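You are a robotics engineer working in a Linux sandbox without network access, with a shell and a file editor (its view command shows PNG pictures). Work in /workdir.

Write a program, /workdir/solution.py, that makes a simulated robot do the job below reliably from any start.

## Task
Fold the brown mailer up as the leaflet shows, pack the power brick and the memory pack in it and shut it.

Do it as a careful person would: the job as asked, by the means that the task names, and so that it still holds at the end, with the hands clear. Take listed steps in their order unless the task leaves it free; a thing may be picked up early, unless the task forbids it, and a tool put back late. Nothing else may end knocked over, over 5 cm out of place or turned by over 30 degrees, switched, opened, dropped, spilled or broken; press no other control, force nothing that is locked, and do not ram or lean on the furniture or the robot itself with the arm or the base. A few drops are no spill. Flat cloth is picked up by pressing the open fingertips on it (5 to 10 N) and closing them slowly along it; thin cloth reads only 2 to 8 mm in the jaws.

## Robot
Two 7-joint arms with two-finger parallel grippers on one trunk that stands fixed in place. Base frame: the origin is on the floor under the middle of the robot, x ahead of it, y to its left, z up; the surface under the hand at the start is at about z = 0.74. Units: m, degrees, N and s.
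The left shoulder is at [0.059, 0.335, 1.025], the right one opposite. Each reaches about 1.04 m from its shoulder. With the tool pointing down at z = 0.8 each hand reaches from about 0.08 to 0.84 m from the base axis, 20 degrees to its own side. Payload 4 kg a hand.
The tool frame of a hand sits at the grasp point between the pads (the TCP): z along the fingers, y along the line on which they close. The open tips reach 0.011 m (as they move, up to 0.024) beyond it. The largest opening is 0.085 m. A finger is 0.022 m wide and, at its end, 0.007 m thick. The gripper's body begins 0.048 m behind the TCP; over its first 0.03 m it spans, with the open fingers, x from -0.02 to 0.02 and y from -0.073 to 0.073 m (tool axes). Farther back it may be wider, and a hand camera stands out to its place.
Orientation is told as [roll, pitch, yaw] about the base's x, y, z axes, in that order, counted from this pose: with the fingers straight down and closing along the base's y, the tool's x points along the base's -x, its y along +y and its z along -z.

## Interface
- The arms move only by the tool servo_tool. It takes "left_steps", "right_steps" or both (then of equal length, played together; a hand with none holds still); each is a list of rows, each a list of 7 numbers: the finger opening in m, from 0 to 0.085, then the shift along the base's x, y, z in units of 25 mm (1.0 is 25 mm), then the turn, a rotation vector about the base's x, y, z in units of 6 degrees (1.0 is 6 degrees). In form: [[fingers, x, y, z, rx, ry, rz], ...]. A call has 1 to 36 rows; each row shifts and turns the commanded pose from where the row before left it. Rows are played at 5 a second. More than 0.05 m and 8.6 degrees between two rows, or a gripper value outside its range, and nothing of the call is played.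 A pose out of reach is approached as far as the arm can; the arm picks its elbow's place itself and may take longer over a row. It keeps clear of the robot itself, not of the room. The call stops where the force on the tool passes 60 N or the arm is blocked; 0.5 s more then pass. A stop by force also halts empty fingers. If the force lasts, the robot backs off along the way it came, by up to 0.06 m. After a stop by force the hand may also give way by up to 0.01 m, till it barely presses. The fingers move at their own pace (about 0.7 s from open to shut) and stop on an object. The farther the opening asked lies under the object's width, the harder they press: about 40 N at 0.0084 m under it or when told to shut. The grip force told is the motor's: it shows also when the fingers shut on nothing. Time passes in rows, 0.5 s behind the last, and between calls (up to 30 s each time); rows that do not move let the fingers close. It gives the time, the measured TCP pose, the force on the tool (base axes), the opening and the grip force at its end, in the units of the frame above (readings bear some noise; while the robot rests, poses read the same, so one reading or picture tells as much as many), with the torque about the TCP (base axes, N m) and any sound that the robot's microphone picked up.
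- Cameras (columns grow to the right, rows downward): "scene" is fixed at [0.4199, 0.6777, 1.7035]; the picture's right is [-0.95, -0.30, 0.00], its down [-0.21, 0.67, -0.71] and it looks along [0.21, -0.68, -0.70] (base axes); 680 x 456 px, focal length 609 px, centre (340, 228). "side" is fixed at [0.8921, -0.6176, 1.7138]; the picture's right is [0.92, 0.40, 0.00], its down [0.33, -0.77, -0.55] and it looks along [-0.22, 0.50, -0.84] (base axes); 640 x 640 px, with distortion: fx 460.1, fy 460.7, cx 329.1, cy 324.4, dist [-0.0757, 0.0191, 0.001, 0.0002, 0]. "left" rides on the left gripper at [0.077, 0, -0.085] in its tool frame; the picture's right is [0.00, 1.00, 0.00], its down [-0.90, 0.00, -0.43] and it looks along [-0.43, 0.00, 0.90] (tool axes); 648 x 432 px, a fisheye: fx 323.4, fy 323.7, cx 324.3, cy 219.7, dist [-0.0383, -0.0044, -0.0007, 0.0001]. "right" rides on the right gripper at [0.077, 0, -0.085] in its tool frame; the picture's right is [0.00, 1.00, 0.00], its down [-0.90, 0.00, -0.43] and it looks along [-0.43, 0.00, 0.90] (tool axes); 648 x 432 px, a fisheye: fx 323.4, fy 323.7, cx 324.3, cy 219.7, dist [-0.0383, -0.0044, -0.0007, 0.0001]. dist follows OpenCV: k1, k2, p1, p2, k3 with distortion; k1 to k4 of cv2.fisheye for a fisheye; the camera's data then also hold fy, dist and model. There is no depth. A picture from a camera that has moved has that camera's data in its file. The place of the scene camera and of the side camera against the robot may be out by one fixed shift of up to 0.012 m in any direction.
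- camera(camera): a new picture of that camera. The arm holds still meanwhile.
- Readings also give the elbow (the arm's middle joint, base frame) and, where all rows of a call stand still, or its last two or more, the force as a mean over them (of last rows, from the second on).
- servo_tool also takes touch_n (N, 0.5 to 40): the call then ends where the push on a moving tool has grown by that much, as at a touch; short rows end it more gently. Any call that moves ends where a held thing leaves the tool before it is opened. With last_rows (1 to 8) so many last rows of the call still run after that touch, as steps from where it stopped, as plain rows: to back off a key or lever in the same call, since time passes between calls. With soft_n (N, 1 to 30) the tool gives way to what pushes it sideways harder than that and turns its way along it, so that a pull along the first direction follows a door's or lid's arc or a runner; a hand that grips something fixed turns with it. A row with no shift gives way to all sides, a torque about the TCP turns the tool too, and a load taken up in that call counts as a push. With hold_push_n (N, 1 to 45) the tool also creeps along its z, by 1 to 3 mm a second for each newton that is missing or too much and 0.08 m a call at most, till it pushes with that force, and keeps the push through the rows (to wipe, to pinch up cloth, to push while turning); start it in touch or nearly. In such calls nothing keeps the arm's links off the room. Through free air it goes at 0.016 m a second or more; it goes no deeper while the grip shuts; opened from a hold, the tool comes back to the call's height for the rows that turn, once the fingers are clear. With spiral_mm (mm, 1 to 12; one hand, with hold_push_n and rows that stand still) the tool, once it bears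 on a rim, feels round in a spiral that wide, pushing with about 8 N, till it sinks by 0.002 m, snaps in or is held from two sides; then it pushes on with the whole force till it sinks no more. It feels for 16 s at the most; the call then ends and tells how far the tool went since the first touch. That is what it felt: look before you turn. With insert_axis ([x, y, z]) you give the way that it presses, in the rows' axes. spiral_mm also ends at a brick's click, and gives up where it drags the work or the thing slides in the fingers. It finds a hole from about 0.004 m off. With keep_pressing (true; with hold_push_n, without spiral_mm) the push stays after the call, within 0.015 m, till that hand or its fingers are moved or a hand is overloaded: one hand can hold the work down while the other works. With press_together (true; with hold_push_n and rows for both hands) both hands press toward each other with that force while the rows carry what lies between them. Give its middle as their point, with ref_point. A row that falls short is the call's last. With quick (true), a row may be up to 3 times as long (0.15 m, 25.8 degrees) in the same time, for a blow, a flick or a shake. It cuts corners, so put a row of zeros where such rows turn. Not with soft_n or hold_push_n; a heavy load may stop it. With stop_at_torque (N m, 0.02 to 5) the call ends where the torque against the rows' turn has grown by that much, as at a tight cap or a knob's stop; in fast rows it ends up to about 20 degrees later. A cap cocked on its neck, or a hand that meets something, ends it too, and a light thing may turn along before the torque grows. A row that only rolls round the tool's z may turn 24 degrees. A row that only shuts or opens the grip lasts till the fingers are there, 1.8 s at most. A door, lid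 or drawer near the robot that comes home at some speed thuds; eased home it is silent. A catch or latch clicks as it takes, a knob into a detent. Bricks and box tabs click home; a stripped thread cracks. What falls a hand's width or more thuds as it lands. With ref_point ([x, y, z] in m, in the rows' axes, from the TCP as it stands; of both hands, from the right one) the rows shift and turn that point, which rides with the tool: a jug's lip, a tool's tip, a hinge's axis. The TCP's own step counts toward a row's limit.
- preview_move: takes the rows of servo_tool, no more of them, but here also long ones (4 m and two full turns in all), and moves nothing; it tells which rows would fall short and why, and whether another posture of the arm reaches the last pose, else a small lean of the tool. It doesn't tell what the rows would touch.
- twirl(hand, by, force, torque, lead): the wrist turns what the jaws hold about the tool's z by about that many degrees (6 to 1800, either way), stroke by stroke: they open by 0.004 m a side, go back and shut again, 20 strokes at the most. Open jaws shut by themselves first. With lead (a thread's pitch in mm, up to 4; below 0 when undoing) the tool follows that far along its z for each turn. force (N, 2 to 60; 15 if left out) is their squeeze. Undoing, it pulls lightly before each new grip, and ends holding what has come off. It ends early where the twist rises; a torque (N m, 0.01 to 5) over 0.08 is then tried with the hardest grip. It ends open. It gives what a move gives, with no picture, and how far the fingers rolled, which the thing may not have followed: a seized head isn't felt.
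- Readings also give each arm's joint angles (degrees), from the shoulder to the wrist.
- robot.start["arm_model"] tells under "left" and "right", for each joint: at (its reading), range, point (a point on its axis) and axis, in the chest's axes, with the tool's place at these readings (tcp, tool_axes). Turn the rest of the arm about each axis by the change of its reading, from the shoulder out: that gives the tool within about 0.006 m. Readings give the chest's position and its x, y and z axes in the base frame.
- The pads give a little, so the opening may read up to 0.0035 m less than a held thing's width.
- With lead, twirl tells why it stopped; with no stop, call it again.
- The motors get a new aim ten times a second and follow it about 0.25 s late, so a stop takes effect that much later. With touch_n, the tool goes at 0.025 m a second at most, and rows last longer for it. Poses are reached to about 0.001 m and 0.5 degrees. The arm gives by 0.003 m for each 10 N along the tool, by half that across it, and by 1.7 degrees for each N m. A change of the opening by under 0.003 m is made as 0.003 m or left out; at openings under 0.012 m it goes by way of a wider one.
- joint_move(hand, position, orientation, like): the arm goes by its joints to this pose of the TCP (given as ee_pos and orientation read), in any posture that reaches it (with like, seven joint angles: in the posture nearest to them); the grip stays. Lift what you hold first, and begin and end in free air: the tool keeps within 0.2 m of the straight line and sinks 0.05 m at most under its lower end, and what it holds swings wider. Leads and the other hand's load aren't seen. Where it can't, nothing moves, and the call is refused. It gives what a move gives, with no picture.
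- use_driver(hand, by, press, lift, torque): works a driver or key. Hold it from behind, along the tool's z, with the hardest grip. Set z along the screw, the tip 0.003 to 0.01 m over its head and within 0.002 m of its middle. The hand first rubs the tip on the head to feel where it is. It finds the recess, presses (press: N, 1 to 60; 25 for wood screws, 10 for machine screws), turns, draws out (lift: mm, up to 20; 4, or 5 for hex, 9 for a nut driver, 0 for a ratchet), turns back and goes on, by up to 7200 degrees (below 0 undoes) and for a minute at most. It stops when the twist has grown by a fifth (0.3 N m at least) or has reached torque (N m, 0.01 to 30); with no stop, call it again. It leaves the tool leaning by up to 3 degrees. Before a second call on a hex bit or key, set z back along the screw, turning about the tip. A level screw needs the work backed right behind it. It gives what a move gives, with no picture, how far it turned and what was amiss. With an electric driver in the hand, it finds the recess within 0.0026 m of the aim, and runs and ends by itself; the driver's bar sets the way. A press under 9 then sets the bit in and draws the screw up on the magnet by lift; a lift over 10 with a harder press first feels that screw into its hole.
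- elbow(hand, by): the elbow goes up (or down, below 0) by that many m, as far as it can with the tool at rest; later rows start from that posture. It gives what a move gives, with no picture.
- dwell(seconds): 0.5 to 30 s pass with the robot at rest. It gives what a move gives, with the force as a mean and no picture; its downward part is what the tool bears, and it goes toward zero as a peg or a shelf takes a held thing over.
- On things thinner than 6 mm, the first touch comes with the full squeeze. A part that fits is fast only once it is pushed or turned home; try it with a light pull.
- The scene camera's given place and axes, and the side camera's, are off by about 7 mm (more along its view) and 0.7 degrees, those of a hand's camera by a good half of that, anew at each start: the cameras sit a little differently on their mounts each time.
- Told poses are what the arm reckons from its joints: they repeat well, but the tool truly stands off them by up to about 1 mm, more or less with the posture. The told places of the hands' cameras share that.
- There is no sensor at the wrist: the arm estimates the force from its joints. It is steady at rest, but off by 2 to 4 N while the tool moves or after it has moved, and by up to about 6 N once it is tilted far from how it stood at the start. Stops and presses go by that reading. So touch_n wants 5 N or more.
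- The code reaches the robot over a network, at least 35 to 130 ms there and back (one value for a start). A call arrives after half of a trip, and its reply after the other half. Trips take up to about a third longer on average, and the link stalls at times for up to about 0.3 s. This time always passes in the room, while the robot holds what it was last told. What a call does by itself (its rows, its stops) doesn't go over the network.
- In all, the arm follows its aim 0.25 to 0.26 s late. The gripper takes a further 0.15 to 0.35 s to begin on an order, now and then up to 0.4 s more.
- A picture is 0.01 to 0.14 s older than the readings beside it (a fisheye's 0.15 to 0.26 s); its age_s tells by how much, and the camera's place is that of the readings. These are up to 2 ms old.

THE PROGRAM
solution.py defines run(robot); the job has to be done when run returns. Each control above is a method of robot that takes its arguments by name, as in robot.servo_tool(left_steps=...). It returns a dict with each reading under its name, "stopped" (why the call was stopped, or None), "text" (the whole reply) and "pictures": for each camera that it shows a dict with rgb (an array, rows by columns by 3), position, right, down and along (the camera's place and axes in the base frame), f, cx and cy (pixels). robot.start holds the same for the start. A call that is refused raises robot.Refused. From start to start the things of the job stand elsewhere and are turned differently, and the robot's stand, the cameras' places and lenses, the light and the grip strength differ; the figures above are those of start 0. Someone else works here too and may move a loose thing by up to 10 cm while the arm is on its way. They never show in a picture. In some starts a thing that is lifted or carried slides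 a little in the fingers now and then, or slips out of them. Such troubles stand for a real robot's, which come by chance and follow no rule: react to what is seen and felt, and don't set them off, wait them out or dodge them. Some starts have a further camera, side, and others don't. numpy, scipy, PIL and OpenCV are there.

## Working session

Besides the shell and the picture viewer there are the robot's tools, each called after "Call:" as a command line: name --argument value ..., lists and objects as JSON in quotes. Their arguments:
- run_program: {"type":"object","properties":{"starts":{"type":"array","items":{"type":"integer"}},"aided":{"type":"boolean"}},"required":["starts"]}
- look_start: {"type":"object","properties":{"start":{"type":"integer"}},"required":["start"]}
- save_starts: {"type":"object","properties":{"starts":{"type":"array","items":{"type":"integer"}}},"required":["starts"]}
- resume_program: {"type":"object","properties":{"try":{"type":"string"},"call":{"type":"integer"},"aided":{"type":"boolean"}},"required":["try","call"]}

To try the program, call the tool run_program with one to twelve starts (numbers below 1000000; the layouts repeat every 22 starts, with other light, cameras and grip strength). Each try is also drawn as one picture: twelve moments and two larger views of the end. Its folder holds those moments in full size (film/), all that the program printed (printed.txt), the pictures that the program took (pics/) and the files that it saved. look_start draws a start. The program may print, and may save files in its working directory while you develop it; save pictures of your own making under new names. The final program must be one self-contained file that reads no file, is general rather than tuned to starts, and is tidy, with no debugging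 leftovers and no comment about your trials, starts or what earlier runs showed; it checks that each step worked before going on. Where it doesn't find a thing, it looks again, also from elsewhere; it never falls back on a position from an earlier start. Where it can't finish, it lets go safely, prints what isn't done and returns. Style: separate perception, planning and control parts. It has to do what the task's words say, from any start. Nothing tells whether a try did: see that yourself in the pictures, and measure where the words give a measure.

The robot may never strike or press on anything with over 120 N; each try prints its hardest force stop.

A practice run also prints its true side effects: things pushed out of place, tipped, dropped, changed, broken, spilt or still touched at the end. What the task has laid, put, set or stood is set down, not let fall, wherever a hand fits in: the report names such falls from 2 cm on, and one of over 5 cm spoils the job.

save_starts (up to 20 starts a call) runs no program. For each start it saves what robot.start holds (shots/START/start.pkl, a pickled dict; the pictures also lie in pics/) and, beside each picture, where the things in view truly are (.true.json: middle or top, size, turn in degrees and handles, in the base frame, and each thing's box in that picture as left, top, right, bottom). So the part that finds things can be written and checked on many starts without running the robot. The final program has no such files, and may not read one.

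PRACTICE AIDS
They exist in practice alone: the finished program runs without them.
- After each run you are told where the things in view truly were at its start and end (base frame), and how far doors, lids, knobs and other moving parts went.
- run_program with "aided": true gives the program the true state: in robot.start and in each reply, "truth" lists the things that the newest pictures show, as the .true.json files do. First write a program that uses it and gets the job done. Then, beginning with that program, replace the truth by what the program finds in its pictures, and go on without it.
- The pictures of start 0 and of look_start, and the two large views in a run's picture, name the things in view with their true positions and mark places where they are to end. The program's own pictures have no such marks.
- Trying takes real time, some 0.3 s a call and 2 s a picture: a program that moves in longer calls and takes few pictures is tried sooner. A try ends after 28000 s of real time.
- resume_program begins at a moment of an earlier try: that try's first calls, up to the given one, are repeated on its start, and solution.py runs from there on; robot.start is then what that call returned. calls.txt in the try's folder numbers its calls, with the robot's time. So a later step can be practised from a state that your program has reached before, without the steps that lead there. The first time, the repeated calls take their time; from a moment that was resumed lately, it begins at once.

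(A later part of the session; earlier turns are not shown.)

```bash
cd /workdir; cat parts/1_perception.py
```

```text
# ======================================================================================
# Perception: pictures
# ======================================================================================

def ramp(values, zero, one):
    return np.clip((values - zero) / (one - zero), 0, 1)


def blurred(image, width=1.5):
    return cv2.GaussianBlur(image.astype(np.float32), (0, 0), width)


def unit(vectors):
    return vectors / np.maximum(np.linalg.norm(vectors, axis=-1, keepdims=True), 1e-9)


def mean_of_known(layers, weights=1.0):
    weights = np.isfinite(layers) * weights
    return (np.nan_to_num(layers) * weights).sum(0) / np.maximum(weights.sum(0), 1e-9)


class Grid:
    """Square cells on the table top; rows run along x."""

    def __init__(self, cell, x=(240, 1160), y=(-840, 840)):
        self.cell, self.corner = cell, np.array([x[0], y[0]], float)
        plane = np.mgrid[x[0]:x[1]:cell, y[0]:y[1]:cell].transpose(1, 2, 0)
        self.points = np.dstack([plane, np.full(plane.shape[:2], TABLE_TOP)])

    def drawn(self, outlines):
        """A mask of the cells that the outlines cover."""
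        mask = np.zeros(self.points.shape[:2], np.uint8)
        for outline in outlines:
            cells = (np.asarray(outline)[:, 1::-1] - self.corner[::-1]) / self.cell
            cv2.fillPoly(mask, [np.rint(16 * cells).astype(np.int32)], 1, shift=4)
        return mask


class View:
    """A hand camera's picture, sorted by colour into table, card, pale, teal and black.

    `mount` is how the camera really sits: a shift and a rotation vector in its own axes.
    `usual_tone` is the table's tone in the camera's first picture, unless this is the first.
    """

    def __init__(self, hand, picture, mount, usual_tone):
        self.hand, self.mount = hand, mount
        self.told_place = 1000 * np.array(picture["position"], float)
        self.told_axes = np.array([picture[axis] for axis in ("right", "down", "along")], float)
        self.focal = np.array([picture["f"], picture["fy"]])
        self.centre = np.array([picture["cx"], picture["cy"]])
        self.distortion = np.r_[picture["dist"][::-1], 1]
        rows, columns = np.indices(picture["rgb"].shape[:2])
        self.blind = np.hypot(columns - self.centre[0], rows - self.centre[1]) > self.centre[0] - 10
        self.sort_colours(blurred(picture["rgb"], 0.7), usual_tone)
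        self.mask_fingers()

    def table_tone(self, measures, usual):
        """The light, warmth and redness of the table where it is neither shaded nor glaring."""
        pixels = self.pixels(Grid(6, (470, 800), (-520, 500)).points)
        light, warmth, redness, glaring = (self.read(image, pixels) for image in measures)
        wooden = glaring < 0.05
        if usual is None:
            lit = light > np.nanpercentile(light, 80) - 0.9
            wooden &= lit & (warmth > np.percentile(warmth[lit], 70) - 0.15)
        else:
            wooden &= (np.abs(np.dstack([light, warmth, redness]) - usual) < (1.3, 0.07, 0.04)).all(2)
            if wooden.sum() < 200:
                return usual
        least_red = np.percentile(redness[wooden], 5) + 0.009
        wooden &= redness < least_red + 0.025
        return np.array([np.median(light[wooden]), np.median(warmth[wooden]), least_red])

    def sort_colours(self, rgb, usual_tone):
        """Redness is a hue that shadows leave alone; all measures count from the table's."""
        red, green, blue = np.log(rgb + 4).transpose(2, 0, 1)
        glare = rgb[..., 0] > 246
        measures = np.array([blurred(green), blurred(red - blue),
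                             blurred(red - green + 0.55 * (blue - green)), blurred(glare)])
        self.tone = self.table_tone(measures, usual_tone)
        light, warmth, redness = measures[:3] - self.tone[:, None, None]
        warm = ramp(warmth, -0.17, -0.11) * ramp(light, -1.7, -1.4)
        self.light = green - self.tone[0]
        self.wood = np.where(glare, ramp(warmth, -0.35, -0.3), warm * ramp(redness, 0.05, 0.02))
        self.card = ~glare * warm * ramp(redness, 0.015, 0.055) * ramp(redness, 0.2, 0.16)
        self.pale = (~glare * ramp(warmth, -0.13, -0.2) * ramp(light, -0.9, -0.7)
                     * ramp(redness, -0.1, -0.05))
        self.teal = ramp(redness, -0.12, -0.3) * ramp(warmth, -0.4, -0.7) * ramp(light, -2.2, -1.8)
        self.cool = ramp(warmth, -0.05, -0.12)
        self.black = ramp(self.light, -0.6, -1.1) * self.cool * (1 - self.teal)
        others = (1 - self.card) * (1 - self.teal) * (1 - self.black) * ramp(self.light, -1.3, -0.9)
        self.foreign = np.maximum(self.wood, others)

    def mask_fingers(self):
        dark = np.uint8((self.light < -1.1) & (self.black > 0.5))
        dark = cv2.morphologyEx(dark, cv2.MORPH_CLOSE, np.ones((1, 41)))
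        blobs, _ = ndimage.label(dark & ~self.blind)
        fingers = np.isin(blobs, blobs[-1]) & (blobs > 0)
        fingers[:len(fingers) * 3 // 5] = False
        self.blind |= ndimage.binary_dilation(fingers, iterations=5)

    @property
    def place(self):
        return self.told_place + self.mount[:3] @ self.told_axes

    def pixels(self, points):
        """Where points of the base frame show in the picture."""
        rays = (points - self.place) @ (rotation(self.mount[3:]) @ self.told_axes).T
        aside = np.maximum(np.hypot(rays[..., 0], rays[..., 1]), 1e-9)
        angle = np.minimum(np.arctan2(aside, rays[..., 2]), 1.5)
        scale = angle * np.polyval(self.distortion, angle ** 2) / aside
        return self.centre + self.focal * rays[..., :2] * scale[..., None]

    def read(self, image, pixels):
        """An image's values at these pixels; NaN where the picture does not show the room."""
        return ndimage.map_coordinates(np.where(self.blind, np.nan, image),
                                       [pixels[..., 1], pixels[..., 0]], order=1, cval=np.nan)

    def seen(self, image, points):
        return self.read(image, self.pixels(points))


# ======================================================================================
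# Perception: fitting the mailer's edges to pictures
# ======================================================================================

def rim_samples(spacing=5.0):
    """Points along the outline of each flat panel: the panel's number, the place, the way out."""
    samples = []
    for number, panel in enumerate(PANELS.values()):
        corners = panel.outline
        outside = np.sign(cv2.contourArea(corners.astype(np.float32), oriented=True))
        for start, end in zip(corners, np.roll(corners, -1, 0)):
            count, (x, y) = int(np.linalg.norm(end - start) / spacing), unit(end - start)
            samples += [(number, *start + (end - start) * (step + 0.5) / count, 0,
                         outside * y, -outside * x, 0) for step in range(count)]
    samples = np.array(samples)
    return samples[:, 0].astype(int), samples[:, 1:4], samples[:, 4:]


RIM_OWNERS, RIM_POINTS, RIM_OUTWARD = rim_samples()
BLANK_GRID = Grid(1, (-250, 250), (-135, 315))
PANEL_MASKS = np.array([BLANK_GRID.drawn([panel.outline]) for panel in PANELS.values()], bool)


def placements(mailer):
    """For all panels, the rotations and shifts from the flat blank to the base frame."""
    turns, shifts = zip(*(placement(name, mailer.angles) for name in PANELS))
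    return mailer.frame.axes @ turns, mailer.frame.point(shifts)


def rim_of(mailer, points=RIM_POINTS):
    turns, shifts = placements(mailer)
    return np.einsum("nij,nj->ni", turns[RIM_OWNERS], points) + shifts[RIM_OWNERS]


def first_hits(mailer, eye, targets):
    """The panel (-1: none) that each ray from the eye meets first, and how far off."""
    turns, shifts = placements(mailer)
    origins, rays = np.einsum("pj,pji->pi", eye - shifts, turns)[:, None], unit(targets - eye) @ turns
    distances = -origins[..., 2] / np.where(np.abs(rays[..., 2]) < 1e-6, 1e-6, rays[..., 2])
    cells = np.rint((origins + distances[..., None] * rays)[..., :2] - BLANK_GRID.corner)
    x, y = np.clip(cells, 0, np.array(PANEL_MASKS.shape[1:]) - 1).astype(int).transpose(2, 0, 1)
    distances[~PANEL_MASKS[np.arange(len(PANELS))[:, None], x, y] | (distances < 0)] = np.inf
    nearest = distances.min(0)
    return np.where(np.isfinite(nearest), distances.argmin(0), -1), nearest


class Edges(NamedTuple):
    """The rim samples that show in one view."""

    samples: np.ndarray
    offsets: np.ndarray
    pixels: np.ndarray
    normals: np.ndarray
    against_table: np.ndarray


def visible_edges(view, mailer):
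    turns, _ = placements(mailer)
    points, faces = rim_of(mailer), turns[RIM_OWNERS, :, 2]
    outward = np.einsum("nij,nj->ni", turns[RIM_OWNERS], RIM_OUTWARD)
    along, rays = np.cross(faces, outward), points - view.place
    across, distances = unit(np.cross(rays, along)), np.linalg.norm(rays, axis=1)
    across *= np.sign(np.sum(across * outward, 1, keepdims=True))
    pixel = across * distances[:, None] / view.focal[0]
    inner, _ = first_hits(mailer, view.place, points - 1.5 * pixel)
    near, depths = first_hits(mailer, view.place, points + 2 * pixel)
    far, _ = first_hits(mailer, view.place, points + 6 * pixel)
    against_table = (near < 0) & (far < 0)
    bent = np.abs(np.sum(turns[near, :, 2] * faces, 1)) < cos(35)
    against_card = (near >= 0) & (near == far) & (depths > distances + np.where(bent, -8, 10))
    shown = np.flatnonzero((inner == RIM_OWNERS) & (against_table | against_card))
    offsets = CARD / 2 * faces * np.sign(np.sum(faces * across, 1, keepdims=True))
    pixels = view.pixels(points + offsets)
    tangents = unit(view.pixels(points + offsets + along) - pixels)
    normals = view.pixels(points + offsets + across) - pixels
    normals = unit(normals - tangents * np.sum(normals * tangents, 1, keepdims=True))
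    return Edges(shown, offsets[shown], pixels[shown], normals[shown], against_table[shown])


def edge_strengths(view, edges, reach):
    """How well an edge shows, from 0 to 1, at each whole pixel up to `reach` beside its place."""
    steps = np.arange(-reach - 2, reach + 3)[:, None, None]
    tangents = edges.normals[:, ::-1] * [1, -1]
    pixels = edges.pixels + steps * edges.normals + np.reshape([-1.2, 1.2], (2, 1, 1, 1)) * tangents
    card, wood, light = (view.read(image, pixels).mean(0)
                         for image in (view.card, view.wood, view.light))
    outline = np.maximum.reduce([wood[4:] - wood[:-4], 0.6 * (card[:-4] - card[4:]),
                                 card[:-4] * ramp(light[3:-1] - light[1:-3], 0.2, 0.7)])
    shading = np.abs(light[1:-3] - light[3:-1])
    shading = (1 - np.maximum(wood[:-4], wood[4:])) * shading / (shading + 0.06)
    return np.where(edges.against_table, outline, shading).T


def edge_matches(view, edges, reach):
    """How far beside its place each edge is found, and the weight that the find deserves."""
    strengths = np.nan_to_num(edge_strengths(view, edges, reach), nan=-1.0)
    steps = np.arange(-reach, reach + 1)
    best = np.argmax(strengths * np.exp(-0.5 * (steps / reach) ** 2), 1)
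    peak = strengths[np.arange(len(best)), best]
    close = np.abs(steps - steps[best, None]) <= 2
    masses = close * np.maximum(strengths - 0.5 * peak[:, None], 0) + 1e-9
    weights = ramp(peak, 0.3, 0.7) * ~(close & (strengths == -1)).any(1)
    return masses @ steps / masses.sum(1), weights * np.where(edges.against_table, 1, 0.5)


def fit(views, build, spreads, reaches):
    """The changes from the first guess that lay the mailer's edges on those in the pictures.

    `build(changes)` gives the mailer and may adjust the views; `spreads` are the changes'
    likely sizes.  One more unknown takes up an outline that shows too wide or too narrow.
    """
    spreads = np.r_[spreads, 0.7]
    changes = np.zeros(len(spreads))
    for reach in reaches:
        mailer = build(changes[:-1])
        edges = [visible_edges(view, mailer) for view in views]
        found, weights = np.hstack([edge_matches(*pair, reach) for pair in zip(views, edges)])

        def displacements(trial):
            rim = rim_of(build(trial[:-1]))
            return np.concatenate([
                np.sum((view.pixels(rim[shown.samples] + shown.offsets) - shown.pixels)
                       * shown.normals, 1) + trial[-1] * shown.against_table
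                for view, shown in zip(views, edges)])

        present = displacements(changes)
        slopes = np.array([displacements(changes + nudge) - present
                           for nudge in 0.01 * np.eye(len(changes))]).T / 0.01
        step = np.zeros(len(changes))
        for tolerance in np.geomspace(reach, max(0.7, reach / 6), 6):
            misfit = found - present - slopes @ step
            weighted = slopes.T * weights / (1 + (misfit / tolerance) ** 2) ** 2 / 2
            step = np.linalg.solve(weighted @ slopes + np.diag(spreads ** -2.0),
                                   weighted @ (found - present) - changes / spreads ** 2)
        changes += step
    return build(changes[:-1])


def shifted(mailer, changes):
    frame = mailer.frame
    return mailer.at(Frame(*np.array([frame.x, frame.y, frame.yaw]) + changes))


def refined(views, mailer, reaches=(12, 7, 4)):
    """The mailer with its place and all its folds fitted to the edges in the pictures."""
    panels = list(PANELS)[1:]
    angles = np.array([mailer.angle(panel) for panel in panels])

    def build(changes):
        return shifted(mailer, changes[:3]).folded(dict(zip(panels, angles + changes[3:])))

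    return fit(views, build, np.r_[20, 20, 8, np.where(angles > 15, 3, 0.7)], reaches)


def edge_support(views, mailer):
    """For each rim sample in view, how well its edge shows, and if it stands against the table."""
    edges = [visible_edges(view, mailer) for view in views]
    strengths = np.concatenate([edge_strengths(*pair, 1).max(1) for pair in zip(views, edges)])
    known = np.isfinite(strengths)
    return strengths[known], np.concatenate([shown.against_table for shown in edges])[known]


def outline_shown(views, mailer):
    """The part of the mailer's outline that the pictures show in its place."""
    strengths, against_table = edge_support(views, mailer)
    return np.sum(strengths[against_table] > 0.4) / max(against_table.sum(), 60)


def card_covered(views, mailer):
    """How many more pixels of card than of other things lie within the mailer's outline."""
    rim, total = rim_of(mailer), 0.0
    for view in views:
        pixels, mask = np.int32(16 * view.pixels(rim)), np.zeros(view.blind.shape, np.uint8)
        for number in range(len(PANELS)):
            cv2.fillPoly(mask, [pixels[RIM_OWNERS == number]], 1, shift=4)
        total += np.sum((view.card - view.foreign)[(mask > 0) & ~view.blind])
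    return total


def agreement(views, mailer):
    return card_covered(views, mailer) + 20 * np.sum(edge_support(views, mailer)[0] - 0.35)


def refolded(views, mailer, panel):
    """The mailer with one fold set to the angle that agrees best; one that is hidden stays."""
    trials = [mailer] + [mailer.folded({panel: angle}) for angle in range(0, 111, 6)]
    return max(trials, key=lambda trial: agreement(views, trial)
               - 8 * abs(trial.angle(panel) - mailer.angle(panel)))


def located(views, mailer, distance, turn, steps):
    """The mailer shifted and turned, within limits, to where the pictures show card."""
    points = rim_of(mailer.at(BASE), RIM_POINTS - 5 * RIM_OUTWARD)[::8] - BASE.origin
    span = np.linspace(-1, 1, 2 * steps + 1)
    moves = np.stack(np.meshgrid(distance * span, distance * span, 0), -1).reshape(-1, 1, 3)
    maps = [blurred(view.card - 3 * view.foreign, 0.3 * distance / steps) for view in views]
    candidates = []
    for change in turn * span:
        placed = shifted(mailer, (0, 0, change)).frame.point(points) + moves
        scores = sum(np.nan_to_num(view.seen(image, placed), nan=-0.3).mean(1)
                     for view, image in zip(views, maps))
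        candidates.append(shifted(mailer, (*moves[np.argmax(scores), 0, :2], change)))
    return max(candidates, key=partial(card_covered, views))


def best_match(evidence, grid, outlines_at, yaws, rim):
    """Where a shape lies on a map that is positive on it and negative round it.

    Gives the frame and the score, which is 1 for a perfect match.
    """
    reach = np.linalg.norm(np.vstack(outlines_at(BASE))[:, :2], axis=1).max() + rim
    size = grid.cell * np.ceil(reach / grid.cell)
    stencil = Grid(grid.cell, (-size, size + 0.1), (-size, size + 0.1))
    best, evidence = (-np.inf, None), blurred(evidence, 2.5 / grid.cell)
    for yaw in yaws:
        inside = stencil.drawn(outlines_at(Frame(0, 0, yaw)))
        around = (ndimage.distance_transform_edt(1 - inside) * grid.cell <= rim) & (inside == 0)
        kernel = np.float32(inside) - around
        scores = cv2.filter2D(evidence, -1, kernel / np.abs(kernel).sum(),
                              borderType=cv2.BORDER_CONSTANT)
        cell = np.unravel_index(np.argmax(scores), scores.shape)
        best = max(best, (scores[cell], Frame(*grid.points[cell][:2], yaw)), key=lambda pair: pair[0])
    return best[1], best[0]


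# ======================================================================================
# Perception: what is where
# ======================================================================================

def falls_at(profile, places, start, level):
    """The place where a profile, followed on from `start`, first falls under `level`."""
    first = np.argmin(np.abs(places - start))
    under = np.flatnonzero(profile[first:] < level)
    if len(under) == 0 or under[0] == 0:
        raise Trouble("an edge that should be in view is not")
    pair = [first + under[0], first + under[0] - 1]
    return np.interp(level, profile[pair], places[pair])


def item_marks(view, item):
    """An image that is 1 on the item, label and all, and -1 on table and card."""
    colour = cv2.morphologyEx(getattr(view, item.colour), cv2.MORPH_OPEN, np.ones((3, 3)))
    close = cv2.dilate(colour, np.ones((17, 17)))
    plain = np.clip(view.wood + view.card, 1 - view.cool, 1)
    if item.colour == "black":
        table = cv2.dilate(np.where(view.wood > 0.5, blurred(view.light), -9), np.ones((15, 15)))
        dark = np.maximum(ramp(view.light - table, -0.45, -0.75), ramp(view.light, -1.5, -1.8))
        plain = plain * (1 - close * dark)
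        plain = np.maximum(plain, cv2.dilate(view.teal, np.ones((5, 5))))
    return (1 - plain) * close - plain


class Eyes:
    def __init__(self):
        self.mounts, self.tones = {hand: np.zeros(6) for hand in HANDS}, {}

    def view(self, hand, picture):
        view = View(hand, picture, self.mounts[hand], self.tones.get(hand))
        self.tones.setdefault(hand, view.tone)
        return view

    def find_blank(self, views):
        grid = Grid(6, (150, 1000), (-700, 700))
        evidence = mean_of_known([view.seen(view.card - view.wood, grid.points) for view in views])
        frame, score = best_match(evidence, grid, lambda at: list(Mailer(at, {}).outlines().values()),
                                  range(-180, 180, 4), 25)
        if score < 0.4:
            return None
        return fit(views, partial(shifted, Mailer(frame, {})), (30, 30, 10), (14, 8, 5))

    def calibrate(self, views, blank):
        """Learn from views of the flat blank how the cameras sit; tell where the blank lies."""
        def build(changes):
            for hand, mount in zip(HANDS, changes[3:].reshape(2, 6)):
                self.mounts[hand][:] = mount
            return shifted(blank, changes[:3])

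        return fit(views, build, np.r_[30, 30, 10, np.tile(np.repeat([3, 0.4], 3), 2)], (12, 7, 4, 4))

    def find_mailer(self, views, mailer, expected):
        """The mailer as it is now, or None; the folds in `expected` may have gone part of the way."""
        def part_way(part):
            return mailer.folded({panel: np.interp(part, (0, 1), (mailer.angle(panel), angle))
                                  for panel, angle in expected.items()})

        guesses = [part_way(part) for part in ((1, 0.5, 0) if expected else (1,))]
        for search in ((120, 30, 6), (300, 120, 12)):
            moved = [located(views, located(views, guess, *search), 24, 8, 4) for guess in guesses]
            best = max((refined(views, start) for start in guesses + moved),
                       key=partial(agreement, views))
            for panel in expected:
                best = refolded(views, best, panel)
            best = refined(views, best, (7, 4))
            self.quality = (search[2] - 6, outline_shown(views, best), round(card_covered(views, best)))
            if outline_shown(views, best) > 0.68 and card_covered(views, best) > 10000:
                return best
        return None

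    def unmoved(self, views, mailer):
        seen = fit(views, partial(shifted, mailer), (10, 10, 4), (8, 4))
        self.quality = (0, outline_shown(views, seen), 0)
        return seen.frame.near(mailer.frame, 7, 3) and outline_shown(views, seen) > 0.5

    def find_table(self, views, blank):
        grid = Grid(3)
        x, y = grid.points[:, 0, 0], grid.points[0, :, 1]
        wood, teal, pale = (np.array([view.seen(getattr(view, colour), grid.points) for view in views])
                            for colour in ("wood", "teal", "pale"))
        covered = grid.drawn(blank.outlines().values()) | (mean_of_known(teal) > 0.2)
        bare = np.where(ndimage.binary_dilation(covered, iterations=4), np.nan, wood)
        over = np.array([view.place[0] > 470 for view in views])
        rows = mean_of_known(bare[over][:, :, np.abs(y) < 480].transpose(0, 2, 1).reshape(-1, len(x)))
        front = falls_at(rows[::-1], x[::-1], 560, 0.45)
        columns = mean_of_known(bare[:, (x > front + 30) & (x < front + 420)].reshape(-1, len(y)))
        leaflet = ndimage.binary_opening(mean_of_known(pale) > 0.5, np.ones((2, 30)))
        rows = leaflet[:, np.abs(y) < 400].any(1) & (x > front + 350)
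        return Table(front, x[np.argmax(rows)] if rows.any() else front + 480,
                     falls_at(columns[::-1], y[::-1], -480, 0.7), falls_at(columns, y, 400, 0.5))

    def find_item(self, views, item, mailer):
        """The item where it lies, on its broad side or on its narrow one; None if not seen."""
        def footprint(grid, height):
            """An item shows both over and on each cell that it covers."""
            layers = [np.where(hidden_by(mailer, view, grid), np.nan,
                               np.minimum(*(view.seen(mark, grid.points + z * UP) for z in (1, height))))
                      for view, mark in zip(views, marks)]
            distances = [np.linalg.norm(grid.points - view.place, axis=2) for view in views]
            return mean_of_known(layers, (400 / np.array(distances)) ** 6)

        def match(shape, grid, yaws):
            return best_match(footprint(grid, shape.height), grid,
                              lambda at: [shape.at(at).corners()], yaws, 12)

        marks = [item_marks(view, item) for view in views]
        frame, _ = match(item, Grid(5, (280, 1100), (-720, 720)), range(0, 180, 15))
        grid = Grid(1.5, (frame.x - 85, frame.x + 85), (frame.y - 85, frame.y + 85))
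        shapes = [item, item._replace(width=item.height, height=item.width)]
        matches = [match(shape, grid, np.arange(-14, 15, 2) + frame.yaw) for shape in shapes]
        best = int(matches[1][1] > matches[0][1] + 0.05)
        frame, score = matches[best]
        self.score = [m[1] for m in matches]
        if score < 0.42:
            return None
        yaw = frame.yaw if item.frame is None else wrap(2 * frame.yaw, 2 * item.frame.yaw) / 2
        return shapes[best].at(Frame(frame.x, frame.y, yaw))

    def slide_in_hand(self, view, item, hand_pose):
        """How far the held item's middle lies from the fingers, toward the camera."""
        along, across = unit(hand_pose.attitude[:, 0] * (1, 1, 0)), hand_pose.attitude[:, 1]
        underside = hand_pose.backed(-fingertip_reach(item.width)).raised(-8).point
        reaches = np.arange(90.0, 5, -1)
        points = underside + reaches[:, None] * along + np.linspace(-14, 14, 9)[:, None, None] * across
        beyond = view.light + 1.3 if item.colour == "black" else -item_marks(view, item)
        profile = mean_of_known(view.seen(beyond, points))
        return falls_at(profile, reaches, reaches[0], 0) - item.length / 2


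def hidden_by(mailer, view, grid):
    """The cells that raised panels hide from the camera."""
    shadows = []
    for outline in mailer.outlines().values():
        heights = outline[:, 2:] - TABLE_TOP
        if heights.max() > 12:
            eye_height = view.place[2] - TABLE_TOP
            stretch = eye_height / np.maximum(eye_height - heights, 30)
            shadows.append(view.place + (outline - view.place) * stretch)
    return grid.drawn(shadows) > 0
```

```bash
cd /workdir && ls && wc -l parts/* && cat dev/build.py && cat dev/tail.py
```

```text
dev
parts
parts_bak_054
parts_bak_068
parts_bak_070
pics
runs
shots
solution.py
start0
view
  332 parts/0_geometry.py
  491 parts/1_perception.py
  704 parts/2_planning.py
  168 parts/3_items.py
  175 parts/4_control.py
  311 parts/5_job.py
 2181 total
import sys,glob
# build.py final | dev [truth 0/1] [first] [last]
src=''.join(open(f).read() for f in sorted(glob.glob('/workdir/parts/*.py')))
a=sys.argv[1:]
if a[0]!='final':
    t,f,l=(list(map(int,a[1:]))+[1,0,9][len(a)-1:])
    src+=f'\nTRUTH,FIRST,LAST={t},{f},{l}\n'+open('/workdir/dev/tail.py').read()
open('/workdir/solution.py' if a[0] in('final','dev') else f'/workdir/dev/{a[0]}.py','w').write(src)


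# ---------------------------------------------------------------- development tail
import os, json, pickle, time, builtins, traceback, inspect
_log = open('log.txt', 'w') if '/runs/' in os.getcwd() else None
def log(*a): builtins.print(*a, file=_log, flush=True)
def print(*a):
    builtins.print(*a)
    if _log: log('>>>', *a)
TRUE_NAMES = {'front wall': 'front', 'back wall': 'back', 'lid': 'lid', 'tuck flap': 'flap'}
for _h in HANDS:
    TRUE_NAMES.update({f'{_h} front ear': f'{_h} front ear', f'{_h} back ear': f'{_h} back ear', f'{_h} lid wing': f'{_h} wing',
                       f'{_h} outer wall': f'{_h} outer', f'{_h} wall top': f'{_h} top', f'{_h} inner wall': f'{_h} inner'})
def short(n): return ''.join(w[0] for w in n.split()).upper() if ' ' in n else n
def fmt(m): return f"({m.frame.x:.1f},{m.frame.y:.1f},{m.frame.yaw:.1f}) " + ' '.join(f'{short(k)}={v:.0f}' for k, v in m.angles.items() if abs(v) > 1.5)
class Spy:
    """Logs every call and keeps the truth."""
    def __init__(s, robot):
        s.robot, s.Refused, s.n, s.truth, s.last = robot, robot.Refused, 0, {}, robot.start
        start = robot.start
        if 'left_ee_pos' not in start: start = dict(robot.dwell(seconds=0.5))
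        if 'arm_model' not in start:
            k = int(os.getcwd().split('start')[-1].split('_')[0].split('/')[0]) if _log else 0
            start = dict(start, arm_model=pickle.load(open(f'/workdir/shots/{k % 22}/start.pkl', 'rb'))['arm_model'])
        s.start = s.last = start; s.note(start); s.looks = []
    def note(s, r):
        for t in r.get('truth') or []: s.truth[t['name'].replace('brown mailer ', '')] = dict(t, n=s.n)
    def mailer(s):
        m = s.truth['brown mailer']; A = [(0, 0)]; B = [m['centre'][:2]]
        for n, p in {'right outer wall': (103.3, 0), 'front wall': (0, -61.4), 'back wall': (0, 61.4), 'left outer wall': (-103.3, 0)}.items():
            t = s.truth.get(n)
            if t and t['n'] == m['n']: A.append(p); B.append(t['pivot'][:2])
        A = np.array(A, float); B = np.array(B) * 1000; yaw = m['yaw']
        if len(A) >= 4:
            a = A - A.mean(0); b = B - B.mean(0)
            yaw += np.clip(wrap(np.degrees(np.arctan2(np.sum(a[:, 0] * b[:, 1] - a[:, 1] * b[:, 0]), np.sum(a * b))) - yaw), -0.5, 0.5)
        c = B.mean(0) - rotation(UP * yaw)[:2, :2] @ A.mean(0)
        return Mailer(Frame(*c, yaw), {v: s.truth[k]['now'] for k, v in TRUE_NAMES.items() if k in s.truth})
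    def __getattr__(s, name):
        f = getattr(s.robot, name)
        def call(**kw):
            try: r = f(**kw)
            except s.Refused as e: log('   REFUSED', name, e); raise
            s.n += 1; s.note(r)
            if name == 'camera':
                if _log and s.truth:
                    with open('looks.jsonl', 'a') as o: o.write(json.dumps({'n': s.n, 'camera': kw['camera'], 'truth': s.truth, 'hands': {k: v for k, v in s.last.items() if k.split('_', 1)[-1] in ('ee_pos', 'orientation', 'gripper_width', 'joint angles')}}) + '\n')
                return r
            if _log:
                with open('calls.jsonl', 'a') as o: o.write(json.dumps({'n': s.n, 'name': name, 'kw': kw, 'r': {k: v for k, v in r.items() if k.split('_', 1)[-1] in ('ee_pos', 'orientation', 'gripper_width', 'joint angles', 'elbow', 'contact_force', 'stopped', 't')}, 'keys': [k for k in r if k not in s.start]}, default=lambda x: np.asarray(x).tolist()) + '\n')
            s.last = r; o = f"[{s.n}] {r['t']:.0f}s {name[:5]}"
            M = s.mailer() if 'brown mailer' in s.truth else None
            F = M.frame if M else BASE
            for h in HANDS:
                if h + '_steps' in kw or kw.get('hand') == h:
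                    R = Rotation.from_euler('xyz', r[h + '_orientation'], degrees=True).as_matrix() @ TOOL_DOWN
                    p = F.local(np.array(r[h + '_ee_pos']) * 1000 + R[:, 2] * fingertip_reach(r[h + '_gripper_width'] * 1000))
                    o += f" {h[0].upper()}{len(kw.get(h + '_steps', ''))}({p[0]:.0f},{p[1]:.0f},{p[2]:.0f}) f{np.round(np.array(r[h + '_contact_force']) @ F.axes).astype(int).tolist()} g{r[h + '_gripper_width'] * 1000:.0f} e{r[h + '_elbow'][1] * 1000:.0f}".replace(', ', ',')
            if M:
                t = fmt(M) + (f" tilt{s.truth['brown mailer']['tilt']}" if s.truth['brown mailer'].get('tilt') else '')
                new = [w for w in t.split() if w not in getattr(s, 'words_', None) or []] if 'words_' in s.__dict__ else t.split()
                s.words_ = t.split(); o += ' | ' + ' '.join(new)
            if _log: log(o)
            known = ('hardest press', 'stops so far', 'mean force', 'still pressing', 'ee_pos', 'orientation', 'contact_force', 'torque', 'gripper_', 'joint angles', 'elbow', 'chest', 't:')
            for l in r['text'].split('\n'):
                if not any(k in l.split(':')[0] + ':' for k in known) and 'allow a turn' not in l and l not in ('taken', ''): log('   !', l[:200])
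            return r
        return call
TABLES = json.load(open('/workdir/dev/tables.json')) if os.path.exists('/workdir/dev/tables.json') else {}
def err(a, b, k=1): return f'[{a.x - b.x:+.1f} {a.y - b.y:+.1f} {wrap(k * (a.yaw - b.yaw)) / k:+.1f}]'
class TruthEyes(Eyes):
    """TRUTH 1: the truth steers, 2: only compared."""
    spy = None; layout = 0
    def calibrate(s, views, blank):
        m = Eyes.calibrate(s, views, blank); t = s.spy.mailer(); log('  calibrated', err(m.frame, t.frame), json.dumps({h: np.round(v, 3).tolist() for h, v in s.mounts.items()})); return t if TRUTH == 1 else m
    def find_table(s, views, blank):
        t = Eyes.find_table(s, views, blank) if views else Table(*TABLES[str(s.layout)]); log('  table', np.round(t, 1).tolist()); return t
    def find_mailer(s, views, mailer, expected):
        t = s.spy.mailer()
        if _log:
            with open('finds.jsonl', 'a') as o: o.write(json.dumps({'n': s.spy.n, 'views': len(views), 'frame': [mailer.frame.x, mailer.frame.y, mailer.frame.yaw], 'angles': mailer.angles, 'expected': expected, 'mounts': {h: v.tolist() for h, v in s.mounts.items()}}) + '\n')
        if TRUTH == 1: log('  look', fmt(t)); return t
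        m = Eyes.find_mailer(s, views, mailer, expected)
        if m is None: log('  look', fmt(t), 'NONE', s.quality); return m
        log('  look', fmt(t), f'q{s.quality[1]:.2f}', 'ERR', err(m.frame, t.frame), ' '.join(f'{short(k)}{m.angle(k) - v:+.0f}' for k, v in t.angles.items() if abs(m.angle(k) - v) > 2.5)); return m
    def unmoved(s, views, mailer):
        if _log:
            with open('finds.jsonl', 'a') as o: o.write(json.dumps({'n': s.spy.n, 'views': 1, 'frame': [mailer.frame.x, mailer.frame.y, mailer.frame.yaw], 'angles': mailer.angles, 'expected': {}, 'mounts': {h: v.tolist() for h, v in s.mounts.items()}}) + '\n')
        ok = Eyes.unmoved(s, views, mailer); log('  unmoved', ok, round(s.quality[1], 2), err(mailer.frame, s.spy.mailer().frame)); return ok
    def slide_in_hand(s, view, item, pose):
        d = Eyes.slide_in_hand(s, view, item, pose); t = s.spy.truth[item.name]
        true = (np.array(t['centre']) * 1000 - pose.backed(-fingertip_reach(item.width)).point)
        log('  slid', round(d, 1), 'true', round(true @ unit(pose.attitude[:, 0] * (1, 1, 0)), 1), 'z', round(true[2], 1), t.get('tilt') or ''); return d
    def find_item(s, views, item, mailer):
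        seen = Eyes.find_item(s, views, item, mailer) if views else None
        t = s.spy.truth.get(item.name)
        if t is None: log('  item', item.name, 'no truth', seen and (seen.frame.x, seen.frame.y)); return seen
        true = item.at(Frame(t['centre'][0] * 1000, t['centre'][1] * 1000, wrap(2 * t['yaw'], 2 * item.frame.yaw if item.frame else 0) / 2))
        log('  item', item.name, t['centre'], t['yaw'], t.get('tilt') or '', 'ERR', seen and err(seen.frame, true.frame, 2), np.round(getattr(s, 'score', 0), 2), 'narrow' if seen and seen.width < 30 else '')
        return true if TRUTH == 1 else seen
def layout_of_run():
    return int(re.search(r'start(\d+)', os.getcwd()).group(1)) % 22
def logged(job):
    for name in ('carry_out',):
        f = getattr(job, name)
        def g(plan, *a, f=f):
            log('==', getattr(getattr(plan, 'func', plan), '__name__', ''), {k: (round(v.x), round(v.y), round(v.yaw)) if isinstance(v, Frame) else v for k, v in getattr(plan, 'keywords', {}).items() if k not in ('mailer', 'nooks', 'frames')},
                {h: (None if q is None else np.round(q).astype(int).tolist(), round(m)) for h, (q, m) in job.postures_for(plan(a[0])).items()})
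            return f(plan, *a)
        setattr(job, name, g)
    return job
def run(robot, layout=None):
    spy = Spy(robot); job = logged(Job(spy)); t0 = time.time()
    if TRUTH:
        job.eyes = TruthEyes(); job.eyes.spy = spy; job.eyes.layout = layout_of_run() if layout is None else layout
    stages = job.stages()
    try:
        if FIRST:
            job.table = job.eyes.find_table(None, None); job.arms.wall = job.table.right; job.mailer = spy.mailer(); job.items = {i.name: job.eyes.find_item(None, i, None) for i in ITEMS if i.name in spy.truth}; job.look()
        for name, stage in stages[FIRST:LAST]:
            log('#####', name, f'real {time.time() - t0:.0f}s'); stage()
        log('##### END', f'real {time.time() - t0:.0f}s', fmt(job.mailer))
    except Exception:
        log(traceback.format_exc()); log('##### FAILED', f'real {time.time() - t0:.0f}s')
    return job
```

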